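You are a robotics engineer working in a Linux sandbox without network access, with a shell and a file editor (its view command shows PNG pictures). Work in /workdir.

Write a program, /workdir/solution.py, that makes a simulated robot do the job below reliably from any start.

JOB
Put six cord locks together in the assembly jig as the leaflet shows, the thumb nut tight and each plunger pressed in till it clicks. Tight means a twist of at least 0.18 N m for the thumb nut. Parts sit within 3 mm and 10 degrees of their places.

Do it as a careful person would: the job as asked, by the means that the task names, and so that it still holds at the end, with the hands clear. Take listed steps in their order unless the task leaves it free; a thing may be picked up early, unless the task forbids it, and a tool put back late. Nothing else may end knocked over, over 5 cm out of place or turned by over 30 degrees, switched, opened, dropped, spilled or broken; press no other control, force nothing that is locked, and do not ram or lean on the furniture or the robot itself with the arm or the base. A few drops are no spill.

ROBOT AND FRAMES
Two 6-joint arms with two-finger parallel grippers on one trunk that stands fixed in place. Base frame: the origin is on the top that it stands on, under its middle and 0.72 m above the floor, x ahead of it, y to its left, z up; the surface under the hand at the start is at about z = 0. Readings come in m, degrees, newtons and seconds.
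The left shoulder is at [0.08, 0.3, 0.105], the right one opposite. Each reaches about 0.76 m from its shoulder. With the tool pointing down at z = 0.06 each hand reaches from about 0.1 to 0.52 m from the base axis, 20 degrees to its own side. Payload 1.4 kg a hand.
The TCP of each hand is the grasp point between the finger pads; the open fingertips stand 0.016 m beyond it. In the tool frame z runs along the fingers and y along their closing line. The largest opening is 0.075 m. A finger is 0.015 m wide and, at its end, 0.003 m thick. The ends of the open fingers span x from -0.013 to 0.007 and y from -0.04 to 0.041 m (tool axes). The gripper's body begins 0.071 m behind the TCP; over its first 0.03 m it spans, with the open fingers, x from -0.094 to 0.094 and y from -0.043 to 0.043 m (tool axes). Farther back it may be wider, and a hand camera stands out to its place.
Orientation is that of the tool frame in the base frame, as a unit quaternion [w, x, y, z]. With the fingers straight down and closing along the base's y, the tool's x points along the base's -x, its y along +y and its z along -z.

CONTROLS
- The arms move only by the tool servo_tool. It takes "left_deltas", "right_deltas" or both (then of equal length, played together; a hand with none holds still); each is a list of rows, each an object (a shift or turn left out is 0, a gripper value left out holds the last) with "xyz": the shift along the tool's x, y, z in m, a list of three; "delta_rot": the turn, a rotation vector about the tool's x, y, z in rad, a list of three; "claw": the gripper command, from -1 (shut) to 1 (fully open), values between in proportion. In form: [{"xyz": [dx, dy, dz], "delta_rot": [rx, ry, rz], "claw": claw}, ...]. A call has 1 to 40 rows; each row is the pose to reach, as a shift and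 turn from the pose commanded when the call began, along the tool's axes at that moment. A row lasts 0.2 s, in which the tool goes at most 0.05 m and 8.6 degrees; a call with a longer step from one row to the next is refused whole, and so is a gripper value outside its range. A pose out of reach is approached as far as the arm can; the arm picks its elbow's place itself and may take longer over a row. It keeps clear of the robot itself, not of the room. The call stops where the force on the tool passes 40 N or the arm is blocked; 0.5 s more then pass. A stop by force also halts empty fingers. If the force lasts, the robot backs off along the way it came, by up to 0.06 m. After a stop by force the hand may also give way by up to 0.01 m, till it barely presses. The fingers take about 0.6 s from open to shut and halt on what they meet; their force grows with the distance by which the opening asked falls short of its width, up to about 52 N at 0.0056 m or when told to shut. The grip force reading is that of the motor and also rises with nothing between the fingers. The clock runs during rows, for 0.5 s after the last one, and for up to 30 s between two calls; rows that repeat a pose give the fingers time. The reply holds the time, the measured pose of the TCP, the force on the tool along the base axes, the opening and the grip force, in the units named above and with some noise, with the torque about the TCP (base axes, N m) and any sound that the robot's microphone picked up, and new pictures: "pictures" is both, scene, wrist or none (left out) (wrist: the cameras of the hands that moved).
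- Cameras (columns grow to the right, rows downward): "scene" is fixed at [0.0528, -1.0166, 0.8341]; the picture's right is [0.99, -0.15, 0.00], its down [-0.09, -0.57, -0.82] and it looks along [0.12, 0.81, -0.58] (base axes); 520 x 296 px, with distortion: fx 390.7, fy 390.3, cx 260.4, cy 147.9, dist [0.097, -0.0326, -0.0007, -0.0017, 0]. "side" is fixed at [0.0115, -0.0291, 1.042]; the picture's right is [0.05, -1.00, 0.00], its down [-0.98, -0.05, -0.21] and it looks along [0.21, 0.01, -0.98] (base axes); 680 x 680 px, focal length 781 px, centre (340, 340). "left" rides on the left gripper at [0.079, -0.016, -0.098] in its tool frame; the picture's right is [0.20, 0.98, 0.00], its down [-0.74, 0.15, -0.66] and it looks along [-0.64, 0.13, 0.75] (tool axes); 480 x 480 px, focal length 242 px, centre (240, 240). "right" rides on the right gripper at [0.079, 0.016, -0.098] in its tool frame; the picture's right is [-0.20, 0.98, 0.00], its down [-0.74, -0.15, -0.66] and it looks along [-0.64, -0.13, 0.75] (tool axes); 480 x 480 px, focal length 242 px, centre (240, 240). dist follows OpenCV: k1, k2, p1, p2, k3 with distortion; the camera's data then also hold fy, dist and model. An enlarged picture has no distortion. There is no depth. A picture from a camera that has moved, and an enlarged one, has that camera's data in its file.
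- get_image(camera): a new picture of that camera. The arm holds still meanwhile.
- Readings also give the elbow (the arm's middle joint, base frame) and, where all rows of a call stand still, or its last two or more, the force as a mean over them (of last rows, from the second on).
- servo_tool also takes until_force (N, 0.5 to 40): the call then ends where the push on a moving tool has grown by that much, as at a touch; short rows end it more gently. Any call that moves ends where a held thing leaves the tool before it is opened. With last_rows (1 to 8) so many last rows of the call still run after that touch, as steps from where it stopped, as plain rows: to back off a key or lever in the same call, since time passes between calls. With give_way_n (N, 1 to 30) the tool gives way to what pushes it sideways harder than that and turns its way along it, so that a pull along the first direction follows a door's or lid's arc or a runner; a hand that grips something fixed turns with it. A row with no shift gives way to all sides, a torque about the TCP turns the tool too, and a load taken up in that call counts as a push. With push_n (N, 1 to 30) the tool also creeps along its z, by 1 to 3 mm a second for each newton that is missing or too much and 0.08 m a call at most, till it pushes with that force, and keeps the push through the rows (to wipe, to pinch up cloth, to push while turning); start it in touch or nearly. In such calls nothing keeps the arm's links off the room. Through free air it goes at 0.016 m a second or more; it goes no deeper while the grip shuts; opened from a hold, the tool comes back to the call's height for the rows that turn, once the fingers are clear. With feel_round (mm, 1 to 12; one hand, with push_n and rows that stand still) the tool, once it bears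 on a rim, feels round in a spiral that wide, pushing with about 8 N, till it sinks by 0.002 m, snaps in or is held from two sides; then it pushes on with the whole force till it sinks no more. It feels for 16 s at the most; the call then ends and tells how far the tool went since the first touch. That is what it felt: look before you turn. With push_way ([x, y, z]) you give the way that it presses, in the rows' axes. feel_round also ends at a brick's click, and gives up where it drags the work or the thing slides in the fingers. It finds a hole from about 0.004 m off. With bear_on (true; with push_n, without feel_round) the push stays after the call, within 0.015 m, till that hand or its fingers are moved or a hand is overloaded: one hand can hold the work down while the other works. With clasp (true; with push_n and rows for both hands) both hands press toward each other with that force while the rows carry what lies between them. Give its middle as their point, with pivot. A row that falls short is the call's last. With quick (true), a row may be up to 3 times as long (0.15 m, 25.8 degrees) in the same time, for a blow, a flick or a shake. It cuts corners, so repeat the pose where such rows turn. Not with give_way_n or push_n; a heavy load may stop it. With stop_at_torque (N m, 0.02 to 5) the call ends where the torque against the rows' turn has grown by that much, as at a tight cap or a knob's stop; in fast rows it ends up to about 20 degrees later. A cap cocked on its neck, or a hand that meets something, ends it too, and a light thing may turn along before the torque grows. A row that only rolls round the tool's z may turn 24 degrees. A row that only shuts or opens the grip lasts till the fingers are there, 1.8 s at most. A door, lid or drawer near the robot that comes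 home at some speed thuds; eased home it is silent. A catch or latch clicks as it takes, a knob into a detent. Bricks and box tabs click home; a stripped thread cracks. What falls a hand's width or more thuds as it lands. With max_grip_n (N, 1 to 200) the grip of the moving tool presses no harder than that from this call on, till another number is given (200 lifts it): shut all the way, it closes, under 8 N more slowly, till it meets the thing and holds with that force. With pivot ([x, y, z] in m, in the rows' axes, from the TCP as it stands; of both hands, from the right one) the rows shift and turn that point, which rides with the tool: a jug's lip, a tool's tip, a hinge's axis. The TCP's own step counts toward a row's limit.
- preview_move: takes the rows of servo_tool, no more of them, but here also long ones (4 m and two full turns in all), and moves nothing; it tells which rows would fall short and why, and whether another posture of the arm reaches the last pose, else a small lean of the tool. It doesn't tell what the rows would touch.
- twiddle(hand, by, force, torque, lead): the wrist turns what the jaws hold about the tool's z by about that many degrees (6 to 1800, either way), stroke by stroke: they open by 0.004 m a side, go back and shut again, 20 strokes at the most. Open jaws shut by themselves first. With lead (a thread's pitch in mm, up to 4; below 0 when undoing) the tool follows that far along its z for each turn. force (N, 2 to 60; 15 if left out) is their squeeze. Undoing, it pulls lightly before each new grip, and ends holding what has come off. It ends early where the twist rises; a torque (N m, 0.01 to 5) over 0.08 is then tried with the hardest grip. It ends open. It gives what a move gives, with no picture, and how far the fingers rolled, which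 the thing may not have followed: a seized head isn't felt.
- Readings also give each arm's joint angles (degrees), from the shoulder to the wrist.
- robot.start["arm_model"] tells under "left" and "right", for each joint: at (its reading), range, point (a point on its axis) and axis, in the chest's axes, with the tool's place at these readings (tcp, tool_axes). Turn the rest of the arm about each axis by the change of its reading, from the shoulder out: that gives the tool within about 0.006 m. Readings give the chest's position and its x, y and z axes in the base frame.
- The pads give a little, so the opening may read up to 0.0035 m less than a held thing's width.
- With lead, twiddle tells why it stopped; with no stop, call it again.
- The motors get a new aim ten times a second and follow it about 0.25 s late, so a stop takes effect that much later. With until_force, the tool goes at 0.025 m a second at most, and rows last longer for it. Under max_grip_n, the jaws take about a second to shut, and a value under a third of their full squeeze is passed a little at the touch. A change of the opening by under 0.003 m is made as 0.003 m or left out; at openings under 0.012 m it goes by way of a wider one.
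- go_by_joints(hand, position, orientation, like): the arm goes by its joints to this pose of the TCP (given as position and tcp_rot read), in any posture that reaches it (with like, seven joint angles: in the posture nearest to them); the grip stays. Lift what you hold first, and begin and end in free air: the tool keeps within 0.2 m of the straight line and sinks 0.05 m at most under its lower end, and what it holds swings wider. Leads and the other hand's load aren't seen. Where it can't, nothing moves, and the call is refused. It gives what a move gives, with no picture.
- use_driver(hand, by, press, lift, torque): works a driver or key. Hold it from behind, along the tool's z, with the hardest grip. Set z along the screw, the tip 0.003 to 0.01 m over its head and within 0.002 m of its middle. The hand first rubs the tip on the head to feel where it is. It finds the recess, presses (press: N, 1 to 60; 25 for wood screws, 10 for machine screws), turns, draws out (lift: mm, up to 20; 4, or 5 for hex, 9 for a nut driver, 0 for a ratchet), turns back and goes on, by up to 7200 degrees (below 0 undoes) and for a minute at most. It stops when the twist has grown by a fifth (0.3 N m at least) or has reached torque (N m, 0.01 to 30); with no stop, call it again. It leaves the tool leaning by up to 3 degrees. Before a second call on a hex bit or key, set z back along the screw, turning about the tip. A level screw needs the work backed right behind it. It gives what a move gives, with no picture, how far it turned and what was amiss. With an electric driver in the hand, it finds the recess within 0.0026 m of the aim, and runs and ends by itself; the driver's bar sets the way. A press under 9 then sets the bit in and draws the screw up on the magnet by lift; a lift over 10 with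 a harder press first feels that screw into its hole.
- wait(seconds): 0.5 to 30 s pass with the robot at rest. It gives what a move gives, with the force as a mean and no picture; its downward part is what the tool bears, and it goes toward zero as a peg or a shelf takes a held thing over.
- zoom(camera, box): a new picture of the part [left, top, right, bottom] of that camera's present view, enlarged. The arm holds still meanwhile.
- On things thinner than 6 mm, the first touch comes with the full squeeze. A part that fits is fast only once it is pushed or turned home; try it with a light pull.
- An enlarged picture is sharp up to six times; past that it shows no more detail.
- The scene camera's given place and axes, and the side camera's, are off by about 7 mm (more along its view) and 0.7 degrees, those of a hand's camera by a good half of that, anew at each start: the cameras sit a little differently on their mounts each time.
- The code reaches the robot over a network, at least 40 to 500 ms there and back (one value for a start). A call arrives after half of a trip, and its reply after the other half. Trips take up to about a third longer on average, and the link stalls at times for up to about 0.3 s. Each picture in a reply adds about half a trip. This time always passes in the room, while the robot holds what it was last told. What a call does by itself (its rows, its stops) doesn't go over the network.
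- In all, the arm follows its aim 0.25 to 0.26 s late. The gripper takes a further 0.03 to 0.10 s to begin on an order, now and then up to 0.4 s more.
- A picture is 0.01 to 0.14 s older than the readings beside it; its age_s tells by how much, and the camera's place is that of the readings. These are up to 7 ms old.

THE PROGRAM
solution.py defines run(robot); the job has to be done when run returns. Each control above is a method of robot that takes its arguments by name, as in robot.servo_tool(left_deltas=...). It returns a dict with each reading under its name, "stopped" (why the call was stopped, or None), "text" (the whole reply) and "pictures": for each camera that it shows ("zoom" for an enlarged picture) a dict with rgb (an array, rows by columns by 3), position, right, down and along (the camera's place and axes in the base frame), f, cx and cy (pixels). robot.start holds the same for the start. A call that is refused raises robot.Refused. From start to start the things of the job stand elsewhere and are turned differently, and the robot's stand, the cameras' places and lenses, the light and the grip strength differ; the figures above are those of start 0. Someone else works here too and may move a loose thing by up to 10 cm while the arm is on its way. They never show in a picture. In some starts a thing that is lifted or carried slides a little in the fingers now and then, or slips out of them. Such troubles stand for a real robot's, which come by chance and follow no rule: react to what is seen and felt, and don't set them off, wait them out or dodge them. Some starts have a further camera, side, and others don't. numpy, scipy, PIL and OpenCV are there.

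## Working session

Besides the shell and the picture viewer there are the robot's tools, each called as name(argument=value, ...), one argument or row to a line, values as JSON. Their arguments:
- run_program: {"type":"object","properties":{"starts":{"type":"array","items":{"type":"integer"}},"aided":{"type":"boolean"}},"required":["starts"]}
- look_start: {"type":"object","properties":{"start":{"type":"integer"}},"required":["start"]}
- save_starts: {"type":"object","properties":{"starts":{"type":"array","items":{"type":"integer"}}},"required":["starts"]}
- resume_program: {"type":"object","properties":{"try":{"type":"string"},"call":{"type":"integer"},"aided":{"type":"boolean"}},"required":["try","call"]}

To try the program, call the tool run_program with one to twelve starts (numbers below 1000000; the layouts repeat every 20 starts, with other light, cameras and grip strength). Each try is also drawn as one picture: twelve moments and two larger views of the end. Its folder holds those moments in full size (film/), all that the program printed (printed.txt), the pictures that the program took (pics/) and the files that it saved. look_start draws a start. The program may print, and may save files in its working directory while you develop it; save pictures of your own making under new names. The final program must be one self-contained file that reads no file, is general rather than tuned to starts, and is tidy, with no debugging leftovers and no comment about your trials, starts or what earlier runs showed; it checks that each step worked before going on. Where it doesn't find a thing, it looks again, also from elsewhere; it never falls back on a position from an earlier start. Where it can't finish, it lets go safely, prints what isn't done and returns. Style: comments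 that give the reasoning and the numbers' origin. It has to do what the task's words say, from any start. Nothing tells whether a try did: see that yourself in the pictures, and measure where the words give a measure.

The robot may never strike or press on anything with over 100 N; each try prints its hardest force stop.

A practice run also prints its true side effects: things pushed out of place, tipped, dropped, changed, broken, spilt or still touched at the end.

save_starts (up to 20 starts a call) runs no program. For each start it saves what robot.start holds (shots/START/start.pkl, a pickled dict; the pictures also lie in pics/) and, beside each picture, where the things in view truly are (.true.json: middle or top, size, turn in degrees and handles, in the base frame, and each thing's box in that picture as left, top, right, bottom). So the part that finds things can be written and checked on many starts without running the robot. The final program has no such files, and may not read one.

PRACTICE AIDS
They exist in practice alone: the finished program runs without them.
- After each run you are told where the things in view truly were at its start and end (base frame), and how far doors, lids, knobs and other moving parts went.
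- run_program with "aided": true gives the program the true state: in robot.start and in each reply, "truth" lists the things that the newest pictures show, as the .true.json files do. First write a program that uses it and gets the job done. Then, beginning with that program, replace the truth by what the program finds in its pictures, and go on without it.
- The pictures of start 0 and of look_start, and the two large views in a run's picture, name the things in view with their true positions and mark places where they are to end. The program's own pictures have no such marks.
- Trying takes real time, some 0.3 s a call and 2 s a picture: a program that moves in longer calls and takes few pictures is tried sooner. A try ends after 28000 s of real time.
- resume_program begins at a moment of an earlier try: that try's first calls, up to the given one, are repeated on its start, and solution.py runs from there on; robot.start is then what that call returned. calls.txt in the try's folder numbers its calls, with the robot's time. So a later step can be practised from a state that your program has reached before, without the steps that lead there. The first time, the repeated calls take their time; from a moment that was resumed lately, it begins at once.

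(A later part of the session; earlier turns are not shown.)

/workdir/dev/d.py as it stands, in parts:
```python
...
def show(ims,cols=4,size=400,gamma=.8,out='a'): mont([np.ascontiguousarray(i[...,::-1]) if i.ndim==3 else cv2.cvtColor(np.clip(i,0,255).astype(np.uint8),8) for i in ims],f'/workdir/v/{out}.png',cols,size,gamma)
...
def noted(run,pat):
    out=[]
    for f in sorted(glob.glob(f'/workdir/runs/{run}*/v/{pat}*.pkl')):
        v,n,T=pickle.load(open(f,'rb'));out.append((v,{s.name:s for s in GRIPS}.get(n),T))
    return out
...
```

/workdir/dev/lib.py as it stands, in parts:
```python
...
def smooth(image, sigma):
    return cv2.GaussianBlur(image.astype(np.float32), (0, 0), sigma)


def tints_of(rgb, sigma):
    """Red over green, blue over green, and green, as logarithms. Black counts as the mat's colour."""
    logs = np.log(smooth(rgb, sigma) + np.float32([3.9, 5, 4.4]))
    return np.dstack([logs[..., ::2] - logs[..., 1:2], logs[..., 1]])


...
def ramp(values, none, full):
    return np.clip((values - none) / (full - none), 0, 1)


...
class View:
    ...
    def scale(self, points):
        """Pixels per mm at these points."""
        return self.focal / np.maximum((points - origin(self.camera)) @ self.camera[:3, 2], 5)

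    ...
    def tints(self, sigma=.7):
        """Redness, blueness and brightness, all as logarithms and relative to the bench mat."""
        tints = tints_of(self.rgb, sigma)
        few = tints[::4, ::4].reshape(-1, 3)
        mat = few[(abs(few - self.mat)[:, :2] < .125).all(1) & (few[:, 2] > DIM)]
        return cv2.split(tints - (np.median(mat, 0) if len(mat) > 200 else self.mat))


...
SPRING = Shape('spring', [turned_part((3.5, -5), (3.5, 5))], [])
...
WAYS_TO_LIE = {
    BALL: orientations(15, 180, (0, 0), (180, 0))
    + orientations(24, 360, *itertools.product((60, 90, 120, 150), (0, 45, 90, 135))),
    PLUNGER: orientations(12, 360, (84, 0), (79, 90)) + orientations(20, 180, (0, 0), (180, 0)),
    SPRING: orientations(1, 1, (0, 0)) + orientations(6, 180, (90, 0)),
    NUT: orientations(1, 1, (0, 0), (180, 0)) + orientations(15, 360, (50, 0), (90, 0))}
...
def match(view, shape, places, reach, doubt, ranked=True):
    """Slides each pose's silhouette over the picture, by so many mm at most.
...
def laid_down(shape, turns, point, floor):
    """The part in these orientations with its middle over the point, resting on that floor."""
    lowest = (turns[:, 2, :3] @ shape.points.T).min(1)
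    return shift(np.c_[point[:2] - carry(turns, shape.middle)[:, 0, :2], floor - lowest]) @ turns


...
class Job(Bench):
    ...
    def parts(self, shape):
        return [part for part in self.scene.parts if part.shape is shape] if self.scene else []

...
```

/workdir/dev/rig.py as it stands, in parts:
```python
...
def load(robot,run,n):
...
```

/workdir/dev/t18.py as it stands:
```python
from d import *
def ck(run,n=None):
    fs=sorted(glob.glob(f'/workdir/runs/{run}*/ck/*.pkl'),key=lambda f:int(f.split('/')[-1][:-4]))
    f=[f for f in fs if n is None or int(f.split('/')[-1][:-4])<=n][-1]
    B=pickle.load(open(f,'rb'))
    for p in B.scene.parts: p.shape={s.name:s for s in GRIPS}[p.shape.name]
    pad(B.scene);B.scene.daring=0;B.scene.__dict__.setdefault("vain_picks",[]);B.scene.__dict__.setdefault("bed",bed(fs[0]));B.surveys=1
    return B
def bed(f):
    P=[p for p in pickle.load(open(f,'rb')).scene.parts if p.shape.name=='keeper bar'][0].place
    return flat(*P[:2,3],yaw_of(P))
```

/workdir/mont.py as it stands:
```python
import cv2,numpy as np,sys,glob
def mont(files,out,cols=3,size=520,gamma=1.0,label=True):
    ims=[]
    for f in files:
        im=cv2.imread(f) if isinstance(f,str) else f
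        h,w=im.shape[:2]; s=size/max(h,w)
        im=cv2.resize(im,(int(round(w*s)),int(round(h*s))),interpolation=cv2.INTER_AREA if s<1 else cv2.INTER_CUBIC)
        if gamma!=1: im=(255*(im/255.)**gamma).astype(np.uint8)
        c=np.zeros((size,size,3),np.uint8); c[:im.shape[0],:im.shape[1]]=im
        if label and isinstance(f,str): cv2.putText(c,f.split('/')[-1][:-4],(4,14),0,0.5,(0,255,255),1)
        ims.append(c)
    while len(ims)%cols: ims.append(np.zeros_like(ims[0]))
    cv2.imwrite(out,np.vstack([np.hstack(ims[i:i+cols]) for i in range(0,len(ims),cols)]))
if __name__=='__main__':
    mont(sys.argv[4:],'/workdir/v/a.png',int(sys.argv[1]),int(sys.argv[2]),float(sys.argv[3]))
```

```bash
cd /workdir && W=170 ./lg 058_start722110 540 760 'lag\|line\|track' | head -70; W=170 ./lg 058_start722110 960 2900 'lag\|line' | head -70; grep -n -A12 '^567\|^568' runs/058_start722110/replies.txt | head -40; cat dev/t75.py
```

```text
562 inspect [269.98 152.24 0. ] 9 ('plunger', ([265.63, 152.8 , 14.83]), (78.0), np.float64(0.45))
564 inspect [268.64 184.22 0. ] 9 ('plunger', ([267.54, 187.49, 14.83]), (79.0), np.float64(0.41))
567 inspect [267.97 200.2 0. ] 27.00 ('plunger', ([263.76, 186.4 , 32.83]), (78.0), np.float64(0.24))
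568 inspect [263.76 186.4 32.83] 9 ('plunger', ([269.94, 186.16, 14.83]), (78.0), np.float64(0.49))
568 TROUBLE a part has slipped out of the left hand
568 move ball [427.6 195.9 10.2] 2.80 left True [-0. -0. 1.]
577 down [-0.53 -0.65 0.31]
581 hold 17.30 0.96 [-0.47 0.46 -0.05] [-0.18 0.2 -0.42]
598 hold 17.30 0.95 [-0.15 0. -0.01] [0.05 -0.85 0.71]
598 at [0.55 -0.02 -0.14] 3.40
603 measure 0.96 [0.47 0.07 0.05] [-0.67 -0.13 -1.19]
603 move ball [182.11 162.71 11.3 ] 55.07 right False [-0.02 0.03 -1. ]
605 move ball [182.11 162.71 11.3 ] 56.88 right False [-0.02 0.03 -1. ]
623 down [0.55 -0.56 -0.7 ]
629 hold 20.70 0.80 [0.14 -0.06 0.12] [1.26 0.02 -0.09]
643 inspect [199.71 -0.24 11.07] 0.00 ('ball', ([196.61, 2.49, 10.2 ]), (166.0), np.float64(0.65))
657 rolled [195.29 2.26 9.91] 90.63 None
657 move ball [195.47 2.17 9.9 ] 34.41 right False [-0.05 1. -0.01]
673 down [0.7 -0.05 -0.21]
680 hold 20.40 0.75 [0.13 0.56 0.1 ] [-2.07 1.41 -1.11]
694 inspect [120.44 -80.13 11.93] 0.00 ('ball', ([119.8, -82. , 10.2]), (0.0), np.float64(0.9))
694 move ball [119.8 -82. 10.2] 3.37 right True [0. -0. 1.]
702 down [-0.14 0.23 -0.17]
706 hold 17.30 0.96 [-0.14 -0.14 -0.01] [-0.37 1.17 -0.94]
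721 hold 17.30 0.86 [-0.23 -0.02 -0. ] [-0.09 -1.31 0.82]
721 at [0.1 0.07 -1.53] 1.90
726 measure 0.87 [0.41 -0.06 0.01] [0.36 -0.94 -0.63]
726 move ball [181.5 -59.33 10.2 ] 2.82 right True [-0. -0. 1.]
733 down [-0.59 0.13 -0.77]
738 hold 17.30 0.99 [1.11 -0.13 0.09] [0.27 0.95 0.26]
745 hold 17.30 0.96 [-0.12 0.04 -0.01] [-0.12 -0.69 -0.14]
745 at [-0.38 1.24 -0.19] 0.60
750 measure 0.83 [0.37 0.12 1.23] [0.2 -1.55 -1.27]
750 move ball [494.19 111.07 10.53] 8.40 left True [0.02 0.04 1. ]
964 socket 0.35
964 move spring [430.54 126.72 5. ] 4.79 left True [0. 0. 1.]
967 track 0.95 0.70 [1.35 0.85 -0.1 ]
970 track 0.89 0.70 [-0.38 -0.55 0.06]
970 down [0.85 0.57 0.1 ]
974 hold 6.10 0.60 [-1.27 0.52 -0.12] [-0. -0. 0.]
981 at [1.17 0.85 -0.93] -0.70
986 socket 0.42
986 move spring [495.86 44.6 5. ] 7.61 left True [0. 0. 1.]
989 track 0.90 0.70 [2. -1.21 -0.04]
991 track 0.89 0.70 [0.05 0.46 -0.02]
994 track 0.88 0.70 [-0.54 -0.84 0.06]
994 down [0.47 0.47 -0.19]
998 hold 6.10 0.64 [-0.51 0.68 -0.1 ] [-0. -0. 0.]
1003 at [0.42 -0.21 -1.42] -0.30
1008 socket 0.29
1008 move spring [513.1 -80.76 5. ] 10.92 right True [0. 0. 1.]
1012 track 0.34 0.70 [-6.83 0.26 0.1 ]
1015 inspect [513.1 -80.76 5. ] 0.00 ('spring', ([513.43, -81.1 , 5. ]), (0.0), 0.7)
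1018 socket -0.03
1021 socket -0.02
1025 socket -0.05
1028 socket -0.07
1032 socket -0.02
1036 socket -0.06
1040 socket -0.10
1045 socket -0.05
1049 socket -0.04
1049 TROUBLE the spring isn't where it was
1049 move spring [174.72 356.71 5. ] 5.79 left True [0. 0. 1.]
1054 track 0.86 0.70 [-1.11 0.72 0.02]
1057 track 0.89 0.70 [0.18 -0.43 -0.02]
1068 track 0.92 0.70 [0.11 0.32 0.03]
1068 down [0.2 -0.38 -0. ]
1075 hold 6.10 0.67 [0.45 0.5 0.03] [-0. -0. -0.]
1080 at [0.11 -0.76 -1.94] 0.30
1085 socket 0.28
1085 move spring [513.43 -81.1 5. ] 11.57 right True [0. 0. 1.]
1089 track 0.84 0.70 [-1.82 1.71 -0.29]
1091 track 0.84 0.70 [0.24 -0.7 0.05]
1093 track 0.85 0.70 [0.66 -0.79 0.12]
1098 track 0.80 0.70 [0.08 0.29 0.01]
1098 down [0.18 -0.53 -0.07]
1102 hold 6.10 0.62 [-0.93 0.11 0.23] [-0. -0. -0.]
1109 at [0. -0.25 -1.11] 1.70
1114 socket 0.46
1153 held [0. 0. 0.] clock: 1738.5
1578 inspect [276.68 -7.62 0. ] 30.00 ('plunger', ([276.31, -22.09, 40.61]), (179.0), np.float64(0.21))
1582 inspect [275.34 24.36 0. ] 30.00 ('plunger', ([274.53, 20.27, 40.6 ]), (0.0), np.float64(0.22))
1585 inspect [274. 56.33 0. ] 30.00 ('plunger', ([274.67, 42.31, 40.61]), (179.0), np.float64(0.22))
1587 inspect [273.33 72.31 0. ] 52.60 ('thumb nut', ([272.87, 85.81, 63.86]), (50.0), np.float64(0.26))
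1588 inspect [272.87 85.81 63.86] 52.60 ('thumb nut', ([273.22, 86.04, 63.87]), (49.0), np.float64(0.21))
1594 inspect [270.65 136.26 0. ] 30.00 ('plunger', ([271.85, 123.66, 40.61]), (179.0), np.float64(0.25))
1700 inspect [290. 20. 0.] 30.00 ('plunger', ([278.44, 17.72, 40.6 ]), (0.0), np.float64(0.28))
1726 inspect [270. 60. 0.] 30.00 ('plunger', ([274.88, 50.68, 40.61]), (0.0), np.float64(0.26))
1728 inspect [274.88 50.68 40.61] 30.00 ('plunger', ([275.03, 48.93, 40.6 ]), (0.0), np.float64(0.25))
1740 inspect [270. 80. 0.] 52.60 ('thumb nut', ([269.83, 86.99, 65.59]), (90.0), np.float64(0.31))
1757 inspect [250. 120. 0.] 16.00 ('plunger', ([250.3 , 131.03, 21.83]), (78.0), np.float64(0.16))
1758 inspect [250.3 131.03 21.83] 16.00 ('plunger', ([250.11, 133.76, 21.83]), (79.0), np.float64(0.15))
1770 inspect [250. 140. 0.] 16.00 ('plunger', ([249.21, 151.61, 21.83]), (79.0), np.float64(0.16))
1771 inspect [249.21 151.61 21.83] 16.00 ('plunger', ([249.03, 154.77, 21.83]), (79.0), np.float64(0.14))
1784 inspect [270. 160. 0.] 30.00 ('plunger', ([269.48, 163.62, 40.6 ]), (0.0), np.float64(0.14))
1944 held [-18.33 7.77 9.72] clock: 2645.1
1947 held [-10.79 10.33 -0.75] clock: 2649.0
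1953 held [-12.66 11.79 9.01] clock: 2654.1
1982 TROUBLE no spring is to be found
2148 held [0. 0. 0.] clock: 2908.0
2389 inspect [248. -213. 0.] 0.00 ('plunger', ([253.16, -217.53, 10.6 ]), (0.0), np.float64(0.27))
2458 inspect [274.67 40.34 0. ] 30.00 ('plunger', ([273.96, 48.48, 40.6 ]), (0.0), np.float64(0.31))
2459 inspect [273.96 48.48 40.6 ] 30.00 ('plunger', ([273.96, 48.48, 40.6 ]), (0.0), np.float64(0.35))
567:567 zoom {'camera': 'left', 'box': [205, 85, 288, 168]} || 5.78 times; it has an f, cx and cy of its own
568:568 zoom {'camera': 'left', 'box': [188, 67, 268, 147]} || 6.00 times; it has an f, cx and cy of its own
569-569 servo_tool {'left_deltas': (1, {'claw': np.float64(-0.19999999999999996)}), 'max_grip_n': 200} || clock: 883.5 | left_position: [0.3124, 0.1862, 0.0965] | left_tcp_rot: [0.021, -0.016, 1.0, 0.007] | left_contact_force: [1.4, -0.5, 0.1] | left_mean force: [-0.35, 0.53, -0.14] | left_wrist_torque: [0.05, -0.01, 0.0] | left_finger_gap: 0.0303 | left_gripper_force: 0.1 | left_joint angles: [21.6, 8.3, 0.0, 101.8, 68.0, 91.7, 23.4] | left_elbow: [0.114, 0.279, 0.366] | right_position: [0.2708, -0.3267, 0.1952] | right_tcp_rot: [0.174, 0.07, 0.982, -0.013] | right_contact_force: [0.4, 1.6, -0.9] | right_mean force: [-0.01, 0.85, -0.24] | right_wrist_torque: [0.01, -0.01, -0.05] | right_finger_gap: 0.0751 | right_gripper_force: 0.0 | right_joint angles: [-7.2, -19.4, 0.0, 104.2, 75.0, 90.4, 0.9] | right_elbow: [-0.007, -0.2919, 0.354] | left joints allow a turn about the tool's z of: [150.0, -90.0] | chest position: [-0.0, -0.0001, 0.105] | chest axes: [[1.0, 0.0, 0.0], [0.0, 1.0, 0.0], [0.0, 0.0, 1.0]]
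570-570 servo_tool {'left_deltas': (14, {'xyz': [-0.11216481749779762, -0.009854368481958687, 0.05126849333876286], 'delta_rot': [-0.011183766505332336, -0.003098225489183019, 1.2480705846232152], 'claw': np.float64(-0.19999999999999996)})} || clock: 886.9 | left_position: [0.4282, 0.1817, 0.05] | left_tcp_rot: [0.015, 0.568, 0.822, 0.025] | left_contact_force: [0.3, -0.4, 1.5] | left_wrist_torque: [-0.01, 0.02, 0.01] | left_finger_gap: 0.0303 | left_gripper_force: 0.1 | left_joint angles: [23.5, 31.4, 0.0, 81.6, 64.8, 92.5, -45.8] | left_elbow: [0.2039, 0.237, 0.33] | right_position: [0.2708, -0.3267, 0.1952] | right_tcp_rot: [0.174, 0.07, 0.982, -0.013] | right_contact_force: [0.9, 0.7, -0.8] | right_wrist_torque: [-0.02, -0.05, -0.03] | right_finger_gap: 0.0751 | right_gripper_force: 0.1 | right_joint angles: [-7.2, -19.4, 0.0, 104.2, 75.0, 90.4, 0.9] | right_elbow: [-0.007, -0.2919, 0.354] | left joints allow a turn about the tool's z of: [70.0, -170.0] | chest position: [-0.0, -0.0001, 0.105] | chest axes: [[1.0, 0.0, 0.0], [0.0, 1.0, 0.0], [0.0, 0.0, 1.0]]
571-571 zoom {'camera': 'left', 'box': [187, 168, 267, 248]} || 6.00 times; it has an f, cx and cy of its own
572-572 servo_tool {'left_deltas': (1, {'xyz': [-0.0021912254790642295, -0.002821998002917496, 0.0033831021754347967], 'delta_rot': [0.007025916966698305, -0.004473952358806477, 0.0035597987023046574]})} || clock: 887.9 | left_position: [0.4267, 0.1787, 0.046] | left_tcp_rot: [0.013, 0.571, 0.82, 0.021] | left_contact_force: [1.6, 0.3, 0.5] | left_wrist_torque: [-0.01, 0.0, 0.0] | left_finger_gap: 0.0303 | left_gripper_force: 0.0 | left_joint angles: [23.9, 31.7, 0.0, 82.0, 64.4, 92.1, -45.8] | left_elbow: [0.2049, 0.2359, 0.33] | right_position: [0.2708, -0.3267, 0.1952] | right_tcp_rot: [0.174, 0.07, 0.982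, -0.013] | right_contact_force: [0.7, 0.9, -1.5] | right_wrist_torque: [0.0, -0.02, -0.02] | right_finger_gap: 0.0751 | right_gripper_force: 0.0 | right_joint angles: [-7.2, -19.4, 0.0, 104.2, 75.0, 90.4, 0.9] | right_elbow: [-0.007, -0.2919, 0.354] | left joints allow a turn about the tool's z of: [70.0, -170.0] | chest position: [-0.0, -0.0001, 0.105] | chest axes: [[1.0, 0.0, 0.0], [0.0, 1.0, 0.0], [0.0, 0.0, 1.0]]
573-573 zoom {'camera': 'left', 'box': [189, 171, 269, 251]} || 6.00 times; it has an f, cx and cy of its own
574-574 servo_tool {'left_deltas': (2, {'xyz': [-0.00018366591148370048, -0.0008724612913286478, 0.015009185630006317], 'delta_rot': [-0.0018368358595418197, -0.0030593874386157533, 0.0015385287040284407]})} || clock: 889.1 | left_position: [0.4273, 0.1776, 0.0311] | left_tcp_rot: [0.016, 0.572, 0.82, 0.021] | left_contact_force: [3.7, -1.3, -0.4] | left_wrist_torque: [0.07, 0.05, 0.01] | left_finger_gap: 0.0303 | left_gripper_force: 0.0 | left_joint angles: [24.0, 32.3, 0.0, 84.6, 61.0, 92.0, -45.8] | left_elbow: [0.2071, 0.2352, 0.3281] | right_position: [0.2708, -0.3267, 0.1952] | right_tcp_rot: [0.174, 0.07, 0.982, -0.013] | right_contact_force: [-0.1, 1.5, -0.3] | right_wrist_torque: [0.01, 0.0, -0.02] | right_finger_gap: 0.0751 | right_gripper_force: 0.2 | right_joint angles: [-7.2, -19.4, 0.0, 104.2, 75.0, 90.4, 0.9] | right_elbow: [-0.007, -0.2919, 0.354] | left joints allow a turn about the tool's z of: [70.0, -170.0] | chest position: [-0.0, -0.0001, 0.105] | chest axes: [[1.0, 0.0, 0.0], [0.0, 1.0, 0.0], [0.0, 0.0, 1.0]]
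575-575 servo_tool {'left_deltas': (1, {'xyz': [0.0010915058170234886, -0.0004464747948543959, 0.0026135071539254966], 'delta_rot': [0.001566270360269548, 0.001902985685447667, 2.3382933400226255e-05]})} || clock: 889.8 | left_position: [0.4258, 0.179, 0.0285] | left_tcp_rot: [0.015, 0.571, 0.82, 0.021] | left_contact_force: [2.6, -0.6, -0.2] | left_wrist_torque: [0.05, 0.0, 0.04] | left_finger_gap: 0.0303 | left_gripper_force: 0.0 | left_joint angles: [23.9, 32.1, 0.0, 85.5, 60.2, 92.0, -45.8] | left_elbow: [0.2059, 0.2351, 0.3291] | right_position: [0.2708, -0.3267, 0.1952] | right_tcp_rot: [0.174, 0.07, 0.982, -0.013] | right_contact_force: [1.0, 0.5, 0.4] | right_wrist_torque: [-0.02, -0.05, -0.01] | right_finger_gap: 0.0751 | right_gripper_force: 0.1 | right_joint angles: [-7.2, -19.4, 0.0, 104.2, 75.0, 90.4, 0.9] | right_elbow: [-0.007, -0.2919, 0.354] | left joints allow a turn about the tool's z of: [70.0, -170.0] | chest position: [-0.0, -0.0001, 0.105] | chest axes: [[1.0, 0.0, 0.0], [0.0, 1.0, 0.0], [0.0, 0.0, 1.0]]
576-576 servo_tool {'left_deltas': (1, {'xyz': [-0.00034678870360912127, 0.00027853646835490056, 2.9291512547725773e-05], 'delta_rot': [0.00033599715118326566, 0.00021602222682994332, 0.000816468364303987]})} || clock: 890.6 | left_position: [0.4263, 0.1788, 0.0287] | left_tcp_rot: [0.015, 0.573, 0.819, 0.021] | left_contact_force: [-5.3, 2.6, -1.0] | left_wrist_torque: [-0.02, -0.01, 0.03] | left_finger_gap: 0.0303 | left_gripper_force: 0.1 | left_joint angles: [24.0, 32.2, 0.0, 85.3, 60.3, 92.1, -46.1] | left_elbow: [0.2068, 0.2348, 0.329] | right_position: [0.2708, -0.3267, 0.1952] | right_tcp_rot: [0.174, 0.07, 0.982, -0.013] | right_contact_force: [0.5, 1.3, 0.0] | right_wrist_torque: [0.03, -0.03, 0.01] | right_finger_gap: 0.0751 | right_gripper_force: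 0.1 | right_joint angles: [-7.2, -19.4, 0.0, 104.2, 75.0, 90.4, 0.9] | right_elbow: [-0.007, -0.2919, 0.354] | left joints allow a turn about the tool's z of: [70.0, -170.0] | chest position: [-0.0, -0.0001, 0.105] | chest axes: [[1.0, 0.0, 0.0], [0.0, 1.0, 0.0], [0.0, 0.0, 1.0]]
577-577 zoom {'camera': 'left', 'box': [189, 188, 269, 268]} || 6.00 times; it has an f, cx and cy of its own
578-578 servo_tool {'left_deltas': (1, {'claw': -1.0}), 'max_grip_n': 20} || clock: 892.6 | left_position: [0.4266, 0.1778, 0.0279] | left_tcp_rot: [0.015, 0.573, 0.819, 0.02] | left_contact_force: [2.5, -1.8, 0.6] | left_mean force: [-0.47, 0.05, 0.06] | left_wrist_torque: [-0.01, -0.04, 0.01] | left_finger_gap: 0.0173 | left_gripper_force: 16.9 | left_joint angles: [23.9, 32.4, 0.0, 85.0, 60.5, 91.9, -46.1] | left_elbow: [0.2081, 0.2341, 0.328] | right_position: [0.2708, -0.3267, 0.1952] | right_tcp_rot: [0.174, 0.07, 0.982, -0.013] | right_contact_force: [0.5, 0.9, -0.7] | right_mean force: [0.1, 0.86, -0.2] | right_wrist_torque: [0.01, -0.02, -0.02] | right_finger_gap: 0.0751 | right_gripper_force: 0.1 | right_joint angles: [-7.2, -19.4, 0.0, 104.2, 75.0, 90.4, 0.9] | right_elbow: [-0.007, -0.2919, 0.354] | left joints allow a turn about the tool's z of: [70.0, -170.0] | chest position: [-0.0, -0.0001, 0.105] | chest axes: [[1.0, 0.0, 0.0], [0.0, 1.0, 0.0], [0.0, 0.0, 1.0]]
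579-579 servo_tool {'left_deltas': (2, {'xyz': [-0.0009083387582120394, 0.0009233637789767499, -0.021196975062409425], 'delta_rot': [0.0018575012081499369, -0.0009329980825523724, -1.9448819376373403e-05]})} || clock: 893.6 | left_position: [0.4277, 0.1773, 0.0476] | left_tcp_rot: [0.014, 0.573, 0.819, 0.02] | left_contact_force: [-2.3, 1.1, -2.7] | left_wrist_torque: [0.0, -0.04, 0.02] | left_finger_gap: 0.0173 | left_gripper_force: 16.6 | left_joint angles: [23.9, 31.8, 0.0, 81.4, 64.8, 91.9, -46.1] | left_elbow: [0.2061, 0.2349, 0.3288] | right_position: [0.2708, -0.3267, 0.1952] | right_tcp_rot: [0.174, 0.07, 0.982, -0.013] | right_contact_force: [0.3, 1.0, -0.6] | right_wrist_torque: [0.01, -0.01, -0.01] | right_finger_gap: 0.0751 | right_gripper_force: 0.0 | right_joint angles: [-7.2, -19.4, 0.0, 104.2, 75.0, 90.4, 0.9] | right_elbow: [-0.007, -0.2919, 0.354] | left joints allow a turn about the tool's z of: [70.0, -170.0] | chest position: [-0.0, -0.0001, 0.105] | chest axes: [[1.0, 0.0, 0.0], [0.0, 1.0, 0.0], [0.0, 0.0, 1.0]]
580-580 servo_tool {'left_deltas': (9, {'xyz': [-0.009278403062401111, -0.17356079160011126, -0.020256371679108775], 'delta_rot': [0.004473695821174268, -0.024493080178091105, 0.29128323331475053]})} || clock: 896.0 | left_position: [0.2659, 0.11, 0.0618] | left_tcp_rot: [0.02, 0.687, 0.726, 0.011] | left_contact_force: [1.8, -1.6, 0.1] | left_wrist_torque: [0.01, 0.01, -0.01] | left_finger_gap: 0.0173 | left_gripper_force: 16.5 | left_joint angles: [49.1, 8.7, 0.0, 109.6, 59.5, 91.5, -37.7] | left_elbow: [0.0989, 0.2548, 0.3659] | right_position: [0.2708, -0.3267, 0.1952] | right_tcp_rot: [0.174, 0.07, 0.982, -0.013] | right_contact_force: [-0.5, 0.6, -0.1] | right_wrist_torque: [0.0, -0.01, -0.05] | right_finger_gap: 0.0751 | right_gripper_force: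 0.1 | right_joint angles: [-7.2, -19.4, 0.0, 104.2, 75.0, 90.4, 0.9] | right_elbow: [-0.007, -0.2919, 0.354] | left joints allow a turn about the tool's z of: [80.0, -160.0] | chest position: [-0.0, -0.0001, 0.105] | chest axes: [[1.0, 0.0, 0.0], [0.0, 1.0, 0.0], [0.0, 0.0, 1.0]]
from d import *
import re,collections
num=lambda s:[float(x) for x in re.findall(r'-?\d+\.?\d*(?:e[-+]\d+)?',s)]
N=collections.Counter()
for f in sorted(glob.glob('/workdir/runs/0[345]*/log.txt')):
    run=f.split('/')[-2];L=[l for l in open(f).read().split('\n') if l[:1].isdigit()]
    slips=[int(l.split()[0]) for l in open(f[:-7]+'replies.txt') if 'left the tool' in l]
    moves=[l for l in L if ' move ' in l]
    for m in moves: N[m.split()[2]]+=1
    R=slips and replies(run)
    for n in slips:
        m=[m for m in moves if int(m.split()[0])<n]
        if not m: continue
        m=m[-1];dn=[int(l.split()[0]) for l in L if ' down ' in l and int(l.split()[0])<n][-1]
        nxt=[l for l in L if ' inspect ' in l and int(l.split()[0])>n and m.split()[2] in l][:1]
        h='left' if 'left_d' in R[n]['call'] else 'right'
        print(run,n,'+%d'%(n-dn),' '.join(m.split()[2:7])[:34],R[n].get(h+'_position'),'->',nxt and nxt[0].split("',")[1][:48])
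print(N)
```

```bash
cd /workdir && W=150 ./lg 058_start722110 0 2900 'lag\|line' | grep spring; cd dev; python3 - <<'E'
from t18 import *
for n in (150,200,300,603,900):
    try: B=ck('058_start722110',n)
    except Exception as e: print(n,e); continue
    print(n,[(p.middle.round(),p.station) for p in B.parts(SPRING)])
E
cat t43.py
```

```text
125 inspect [512. -81. 0.] 0.00 ('spring', ([513.1 , -80.76, 5. ]), (0.0), 0.7)
130 inspect [496. 42. 0.] 0.00 ('spring', ([495.86, 44.6 , 5. ]), (0.0), 0.7)
165 inspect [330. 83. 0.] 0.00 ('spring', ([328.56, 82.68, 5. ]), (0.0), 0.7)
175 inspect [174. 356. 0.] 0.00 ('spring', ([174.72, 356.71, 5. ]), (0.0), 0.7)
200 inspect [430. 125. 0.] 0.00 ('spring', ([430.54, 126.72, 5. ]), (0.0), 0.7)
938 move spring [328.56 82.68 5. ] 5.52 left True [0. 0. 1.]
964 move spring [430.54 126.72 5. ] 4.79 left True [0. 0. 1.]
986 move spring [495.86 44.6 5. ] 7.61 left True [0. 0. 1.]
1008 move spring [513.1 -80.76 5. ] 10.92 right True [0. 0. 1.]
1015 inspect [513.1 -80.76 5. ] 0.00 ('spring', ([513.43, -81.1 , 5. ]), (0.0), 0.7)
1049 TROUBLE the spring isn't where it was
1049 move spring [174.72 356.71 5. ] 5.79 left True [0. 0. 1.]
1085 move spring [513.43 -81.1 5. ] 11.57 right True [0. 0. 1.]
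1982 TROUBLE no spring is to be found
2856 TROUBLE no spring is to be found
150 list index out of range
200 list index out of range
300 list index out of range
603 [(array([513., -81.,   5.]), None), (array([496.,  45.,   5.]), None), (array([329.,  83.,   5.]), None), (array([175., 357.,   5.]), None), (array([431., 127.,   5.]), None)]
900 [(array([513., -81.,   5.]), None), (array([496.,  45.,   5.]), None), (array([329.,  83.,   5.]), None), (array([175., 357.,   5.]), None), (array([431., 127.,   5.]), None)]
from t18 import *
def scene_of(f):
    B,C,tips=cal(f);C.fit();views=C.views
    S=Scene(C.fixtures);S.parts.append(Part(BAR,find_bar(views)));S.map_tall_things(views);B.scene=S
    return B,S,views
if __name__=='__main__':
  lib.note=lambda *a,**k:None
  out=[]
  for run in sys.argv[1:]:
    B,S,views=scene_of(f'/workdir/runs/{run}/s.pkl')
    P=map_points(1,0)
    im=np.dstack([top_view(views,[v.rgb[...,k] for v in views],P) for k in range(3)]).clip(0,255).astype(np.uint8)
    u=least_unlike_mat(views,P+4*Z)
    im2=cv2.cvtColor((u*1500).clip(0,255).astype(np.uint8),8)
    for I in im,im2:
      for F,c in ((S.walls,(255,0,0)),(S.tubes,(0,0,255))):
        m=cv2.resize((F<0).astype(np.uint8),None,fx=2,fy=2,interpolation=0)
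        cv2.drawContours(I,cv2.findContours(m,1,1)[0],-1,c,1)
      cv2.line(I,(0,int(S.side_wall+560)),(660,int(S.side_wall+560)),(255,0,255))
    for l in open(f'/workdir/runs/{run}/log.txt'):
        if ' inspect ' in l and l[0].isdigit():
            x,y=map(float,l.split('[')[1].split()[:2]);cv2.circle(im2,(int(x+70),int(y+560)),9,(255,160,0) if l.strip().endswith('None') else (0,255,0),1)
    out+=[im,im2] if len(sys.argv)==2 else [im2]
  cv2.imwrite('/workdir/v/a.png',np.hstack(out)[...,::-1])
```

```bash
cd /workdir/dev && python3 t43.py 058_start722110; grep -h -o 'small spring middle \[[^]]*\]' ../runs/0*_start{3010,4010,5110,52350,210,230}/*.txt 2>/dev/null | head -3; python3 - <<'E'
import json,glob
for s in ('10','900010'):
  seen=set()
  for f in glob.glob(f'/workdir/shots/{s}/**/*.true.json',recursive=True):
    d=json.load(open(f))
    for t in (d if isinstance(d,list) else d.get('things',d)):
        if 'spring' in str(t)[:200]: seen.add(str(t.get('middle')))
  print(s,seen)
E
```

```text
10 {'None'}
900010 {'None'}
```

View /workdir/v/a.png

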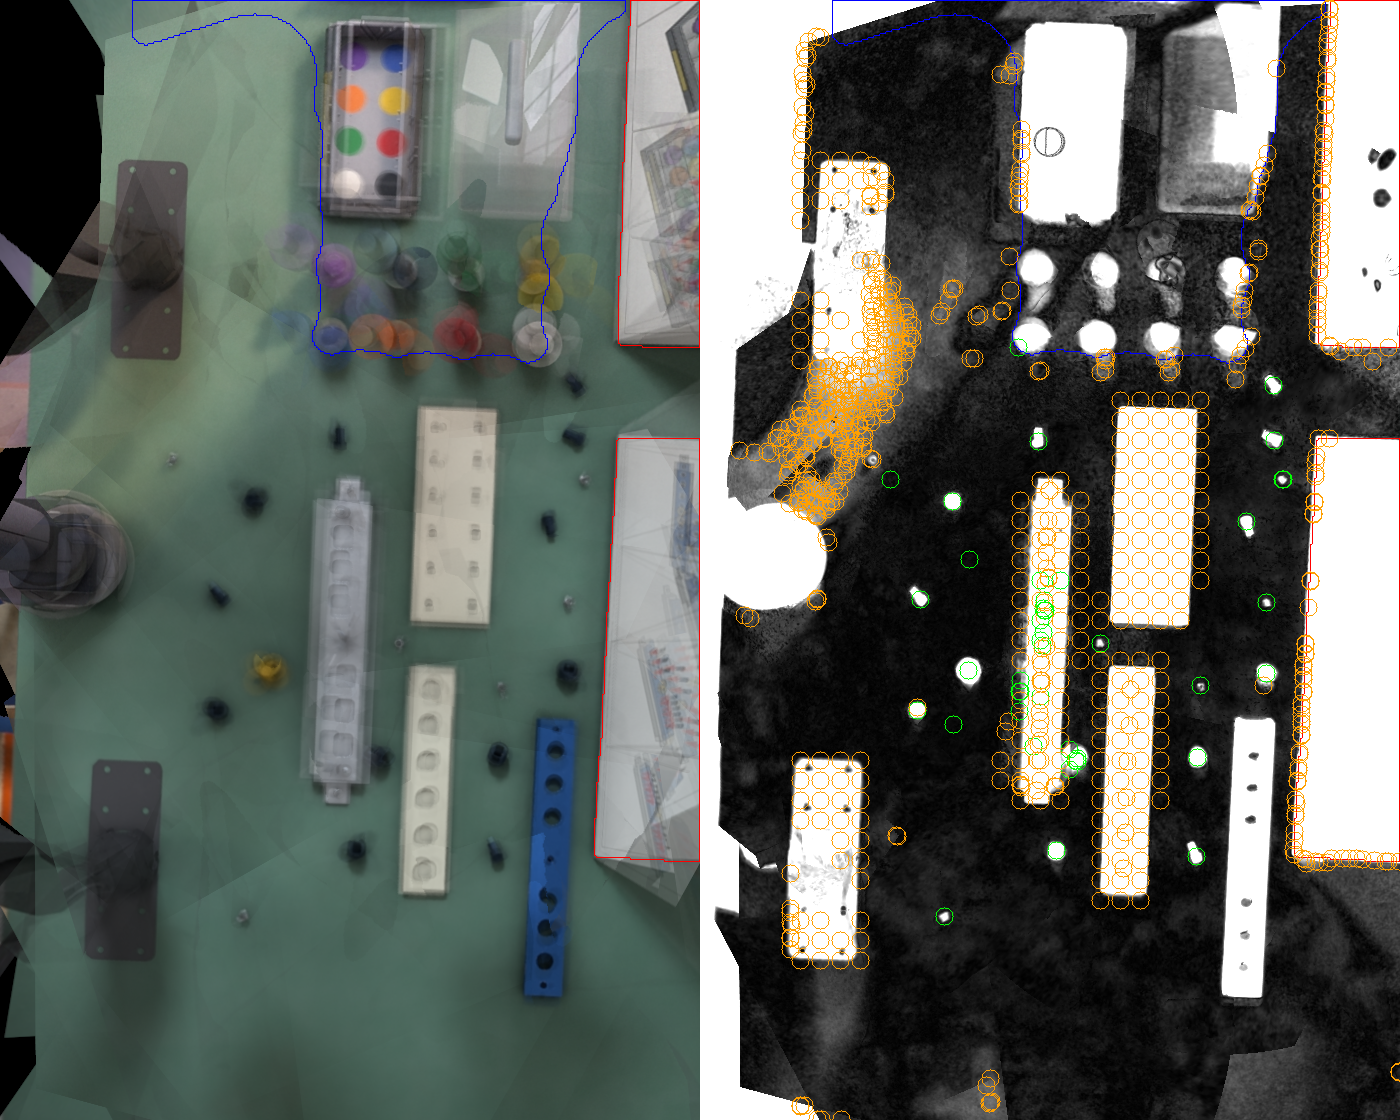

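```bash
cd /workdir && grep -E 'inspect \[ *(9[89]|10[0-6])\. +-(9[6-9]|10[0-4])\.' runs/058_start722110/log.txt | cut -c1-100; grep -c inspect runs/058_start722110/log.txt; cat dev/vv.py; ls dev | tr '\n' ' '
```

```text
105 inspect [ 100. -102.    0.] 0.00 None
1197 inspect [ 102. -101.    0.] 0.00 None
2069 inspect [ 102. -101.    0.] 0.00 None
1134
from d import *
import sys
run=sys.argv[1];ims=[]
for n in sys.argv[2].split(','):
    for f in sorted(glob.glob(f'/workdir/runs/{run}/v/{n if "*" in n else "%04d_*"%int(n)}.jpg')): ims.append(cv2.imread(f)[...,::-1])
show(ims,int(sys.argv[3]) if len(sys.argv)>3 else 4,int(sys.argv[4]) if len(sys.argv)>4 else 360,.8)
007_start0.pkl 007_start0_b.pkl 007_start0_c.pkl 007_start16.pkl 007_start16_b.pkl 007_start5.pkl 007_start5_b.pkl 008.pkl __pycache__ c100.pkl c105.pkl d.py design.py dims.py dims2.py ed.py fitcal.py kfit.py kin.py lib.py load.py old.py ov.py pp.py press.pkl prev.py prev2.py prev3.py pt.py rig.py rp.py st.py t1.py t10.py t11.py t12.py t13.py t14.py t15.py t16.py t17.py t18.py t19.py t2.py t20.py t21.py t22.py t23.py t24.py t25.py t26.py t27.py t28.py t29.py t3.py t30.py t31.py t4.py t40.py t41.py t42.py t43.py t44.py t45.py t46.py t47.py t48.py t5.py t50.py t51.py t52.py t53.py t54.py t55.py t6.py t60.py t61.py t62.py t63.py t64.py t65.py t66.py t67.py t68.py t69.py t7.py t70.py t71.py t72.py t73.py t74.py t75.py t76.py t8.py t80.py t81.py t82.py t83.py t9.py unused.py vv.py 
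```

```bash
cd /workdir/dev && python3 vv.py 058_start722110 '105,1197,2069,1012,1015,1089' 3 440; cat rig.py d.py; ls ../runs/058_start722110/v | head -5;  ls ../runs/058_start722110/pics | head -5
```

```text
"""dev harness: counts calls, keeps truth, checkpoints."""
import pickle,os,time,numpy as np
np.set_printoptions(precision=2,suppress=True,linewidth=190)
T0=time.time();CAP=[4800]
class Spy:
    def __init__(s,robot,n=0): s.r=robot;s.n=n;s.truth={};s.start=robot.start;s.Refused=robot.Refused;s.last=[];SPY[0]=s
    def __reduce__(s): return (str,('',))
    def __getattr__(s,k):
        def f(**kw):
            if time.time()-T0>CAP[0]: raise SystemError('time cap')
            s.n+=1;r=getattr(s.r,k)(**kw)
            open('replies.txt','a').write('%d %s %s || %s\n'%(s.n,k,{a:(len(b),b[-1]) if 'deltas' in a else b for a,b in kw.items()},r.get('text','').replace('\n',' | ')))
            if r.get('truth'): s.last=r['truth']
            return r
        return f
    def near(s,name,p):
        c=[t for t in s.last if name in t['name']]
        if not c: return None
        t=min(c,key=lambda t:np.linalg.norm(np.array(t['centre'])*1000-p));return (np.array(t['centre'])*1000).round(1),t.get('yaw'),t.get('tilt')
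def save(B):
    os.makedirs('ck',exist_ok=True);V=B.calibration.views;B.calibration.views=[];R=[a.reply for a in B.arms]
    for a in B.arms: a.reply=None
    pickle.dump(B,open('ck/%d.pkl'%B.robot.n,'wb'));B.calibration.views=V
    for a,r in zip(B.arms,R): a.reply=r
def load(robot,run,n):
    B=pickle.load(open(f'/workdir/runs/{run}/ck/{n}.pkl','rb'));B.robot=Spy(robot,n)
    for a in B.arms: a.robot=B.robot;a.refused=getattr(a,'refused',[])
    r=robot.start if 'left_position' in robot.start else B.robot.wait(seconds=.5)
    for a in B.arms:
        old=a.read;a.note(r)
        if abs(old-a.read).max()>1: print('DIVERGED',a.hand,(old-a.read)[:3,3]);a.aim=a.read
    import lib
    for p in B.scene.parts:
        p.shape={s.name:s for s in lib.GRIPS}[p.shape.name]
        if 'place' in p.__dict__: p.place=p.__dict__.pop('place')
    J=lib.Job.__new__(lib.Job);lib.Bench.__init__,I=(lambda s,r:None),lib.Bench.__init__;luck=B.luck;lib.Job.__init__(B,None);B.luck=luck;lib.Bench.__init__=I
    B.scene.daring=0;B.surveys=1;B.scene.__dict__.setdefault('vain_picks',[])
    if not hasattr(B.scene,'bed'):
        f=min(os.listdir(f'/workdir/runs/{run}/ck'),key=lambda f:int(f[:-4]));P=[p for p in pickle.load(open(f'/workdir/runs/{run}/ck/{f}','rb')).scene.parts if p.shape.name=='keeper bar'][0].place
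        B.scene.bed=lib.flat(*P[:2,3],lib.yaw_of(P))
    import cv2
    for a in B.arms:
        if not hasattr(a,'mat'): a.mat=lib.mat_tints(cv2.imread(f'/workdir/runs/{run}/pics/000_{a.hand}.png')[...,::-1])
    return B
SPY=[None];LB=[];STOP=[1e9];NT=[];NI=[0]
def note(*a,view=None,views=None):
    import cv2,lib
    n=SPY[0].n if SPY[0] else 0
    if a[0]=='TROUBLE':
        NT.append(1)
        if len(NT)>14: CAP[0]=0
        if LB: save(LB[0])
    if a[0]=='inspect':
        NI[0]=0 if a[-1] else NI[0]+1
        if NI[0]>400: CAP[0]=0
    if a[0]=='SURVEY':
        R=[x.reply for x in a[1].arms]
        for x in a[1].arms: x.reply=None
        pickle.dump(a[1:],open('s.pkl','wb'))
        for x,r in zip(a[1].arms,R): x.reply=r
        return
    if a[0]=='CHECKPOINT': save(a[1]);LB[:]=[a[1]];CAP[0]*=n<STOP[0];a=('ck','%.0f'%time.process_time())
    s=' '.join('%.2f'%x if isinstance(x,(float,np.floating)) else str(x) for x in a)
    open('log.txt','a').write(f'{n} {s}\n')
    for k,(v,S,T) in enumerate([view] if view else [(v,*views[1:]) for v in views[0]] if views else []):
        a=(a[0].rstrip('01234')+str(k),) if views else a
        os.makedirs('v',exist_ok=True);im=v.rgb.copy()
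        if S is not None:
            for p in v.pixels(lib.carry(T,S.edges(v,T)[0])): cv2.circle(im,tuple((np.clip(p,-99,999)*16).astype(int)),12,(255,60,0),-1,16,4)
        cv2.putText(im,f'{n} {s[:24]}',(3,24),0,.8,(255,255,0),2);cv2.imwrite('v/%04d_%s.jpg'%(n,a[0]),im[...,::-1])
        arm,v.arm=v.arm,None;pickle.dump((v,S and S.name,T),open('v/%04d_%s.pkl'%(n,a[0]),'wb'));v.arm=arm
import sys,pickle,glob,time; sys.path[:0]=['/workdir/dev','/workdir']
import lib
from lib import *
from mont import mont
np.set_printoptions(precision=2,suppress=True,linewidth=190)
def survey(n): return pickle.load(open(sorted(glob.glob(f'/workdir/runs/*_start{n}/d.pkl'))[-1],'rb'))
def show(ims,cols=4,size=400,gamma=.8,out='a'): mont([np.ascontiguousarray(i[...,::-1]) if i.ndim==3 else cv2.cvtColor(np.clip(i,0,255).astype(np.uint8),8) for i in ims],f'/workdir/v/{out}.png',cols,size,gamma)
def draw(v,S,T,txt='',crop=300):
    im=v.rgb.copy()
    if S is None: c=(240,240)
    else:
        P,N,o=S.edges(v,T);px=v.pixels(carry(T,P));c=tuple(px.mean(0))
        for p in px: cv2.circle(im,tuple((p*16).astype(int)),14,(255,60,0),-1,16,4)
    im=cv2.getRectSubPix(im,(crop,crop),c);cv2.putText(im,txt,(3,24),0,.8,(255,255,0),2);return im
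def noted(run,pat):
    out=[]
    for f in sorted(glob.glob(f'/workdir/runs/{run}*/v/{pat}*.pkl')):
        v,n,T=pickle.load(open(f,'rb'));out.append((v,{s.name:s for s in GRIPS}.get(n),T))
    return out
def replies(run):
    import re,ast
    out={}
    for l in open(glob.glob(f'/workdir/runs/{run}*/replies.txt')[0]):
        n=int(l.split()[0]);d={'call':l.split(' || ')[0],'extra':[]}
        for f in l.split(' || ',1)[1].strip().split(' | '):
            k,_,v=f.partition(': ')
            try: d[k]=np.array(ast.literal_eval(v))
            except Exception: d['extra'].append(f)
        out[n]=d
    return out
def read(d,h):
    w,x,y,z=d[h+'_tcp_rot'];return pose(Rotation.from_quat([x,y,z,w]).as_matrix(),d[h+'_position']*1000)
SURVEYS=sorted(glob.glob('/workdir/runs/*/s.pkl'))
def cal(f):
    B,views,tips=pickle.load(open(f,'rb'));B.calibration=Calibration(B.arms,views,tips);return B,B.calibration,tips
def overlay(C,v):
    im=v.rgb.copy()
    for (n,size),P,c in zip(FIXTURES.items(),C.fixtures.values(),[(255,0,0),(0,0,255),(255,0,255)]):
        W=carry(P,top_rim(*size)[0]);W=W[v.scale(W)<20]
        for p in v.pixels(W): cv2.circle(im,tuple((np.clip(p,-99,999)*16).astype(int)),24,c,-1,16,4)
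    return im
View.mat=Arm.mat=np.float32([-.26,-.15,4.7])
_cal=cal
def cal(f):
    import os
    B,C,tips=_cal(f)
    for a in B.arms:
        p=f[:-5]+f'pics/000_{a.hand}.png'
        if 'mat' not in a.__dict__ and os.path.exists(p):
            a.mat=mat_tints(cv2.imread(p)[...,::-1])
            for v in C.views:
                if v.arm is a: v.mat=a.mat
    return B,C,tips

def pad(S):
    k=MAP_SIZE[0]//2-S.walls.shape[1]
    S.walls,S.tubes=(np.pad(F,((0,0),(k,0)),'edge') for F in (S.walls,S.tubes))
Arm.focal=242.1
_place=View.place
def _pl(s,play=0):
    if not hasattr(s,'given'): s.given=s.arm.foot@forward(s.joints)@s.arm.given_mount
    _place(s,play)
View.place=_pl
0065_inspect.jpg
0065_inspect.pkl
0066_inspect.jpg
0066_inspect.pkl
0067_inspect.jpg
000_left.json
000_left.png
000_right.json
000_right.png
000_scene.json
```

View /workdir/v/a.png

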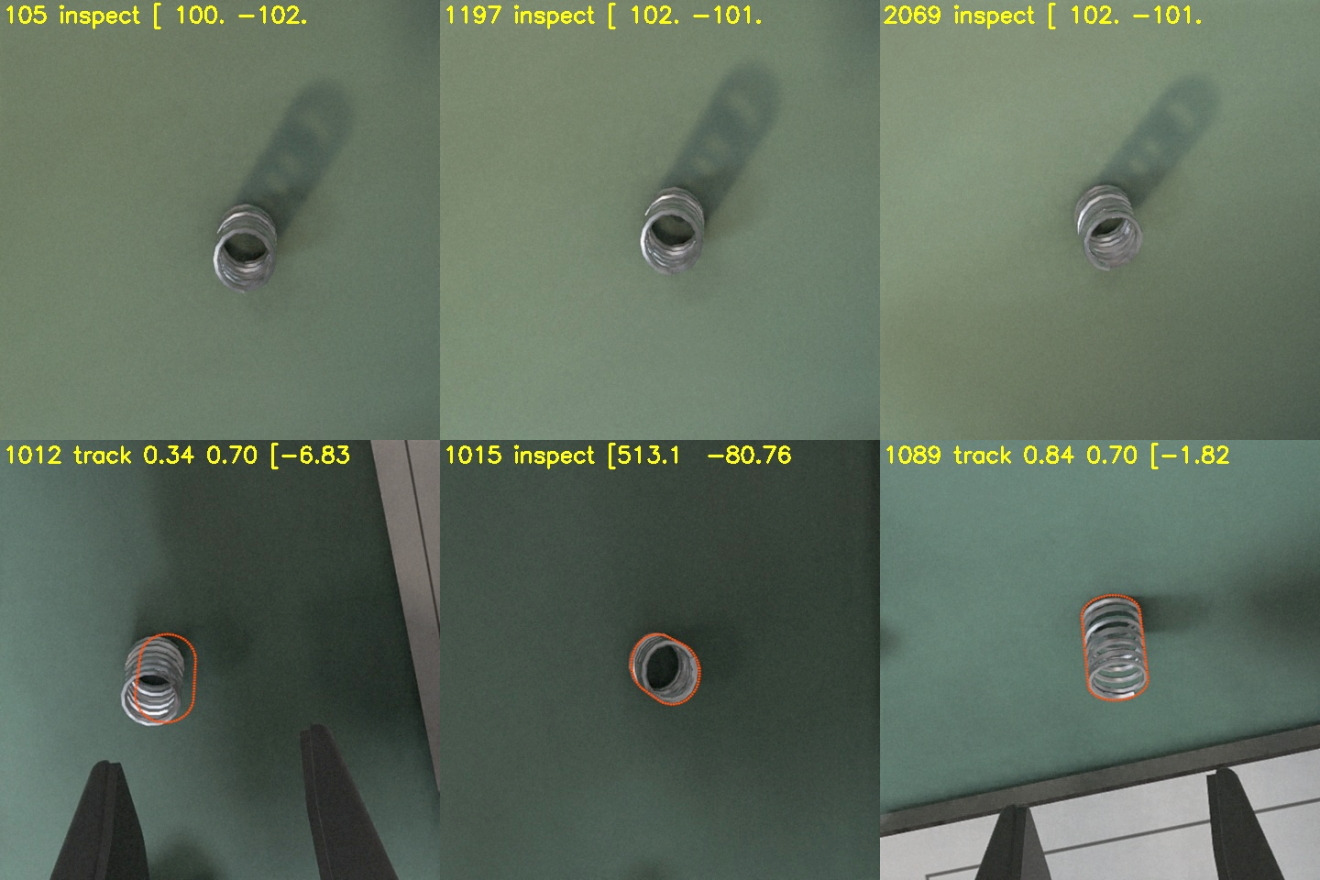

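```bash
cd /workdir/dev && cat > t84.py <<'E'
from d import *
B,_,_=pickle.load(open('/workdir/runs/058_start722110/s.pkl','rb'))
ims=[]
for n,p in ((105,[102,-101,0]),(1197,[102,-101,0]),(2069,[102,-101,0]),(1015,[513,-81,0])):
    v,_,_=noted('058_start722110','%04d'%n)[0];p=np.array(p,float)
    f=match(v,SPRING,laid_down(SPRING,np.array(WAYS_TO_LIE[SPRING]),p,0),12,30)
    red,blue,light=v.tints(1.5);scale=v.scale(p)
    sharp=v.tints(.12*scale)[2];fine=sharp-smooth(sharp,.3*scale);tex=ramp(smooth(np.minimum(abs(fine),.06),.22*scale),.015,.03)
    m=tex>.8
    print(n,f[0][0],v.mat,np.median(tints_of(v.rgb,2).reshape(-1,3),0),np.percentile(red[m],[10,50,90]),np.percentile(blue[m],[10,50,90]))
    ims+=[v.rgb,tex*255,ramp(smooth(red-blue/3,.3*scale),.02,.08)*255,ramp(smooth(red+blue/3,.3*scale),.04,.12)*255]
show(ims,4,300)
E
python3 t84.py
```

```text
105 0.519912838935852 [-0.23 -0.12  4.61] [-0.16 -0.21  4.66] [-0.01  0.1   0.15] [-0.01  0.14  0.21]
1197 0.5180200338363647 [-0.23 -0.12  4.61] [-0.16 -0.21  4.76] [-0.01  0.09  0.15] [-0.02  0.12  0.2 ]
2069 0.3956908881664276 [-0.23 -0.12  4.61] [-0.15 -0.22  4.75] [0.01 0.1  0.15] [0.05 0.16 0.22]
1015 0.844404399394989 [-0.23 -0.12  4.61] [-0.24 -0.16  4.14] [-0.04  0.14  0.23] [-0.03  0.09  0.15]
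```

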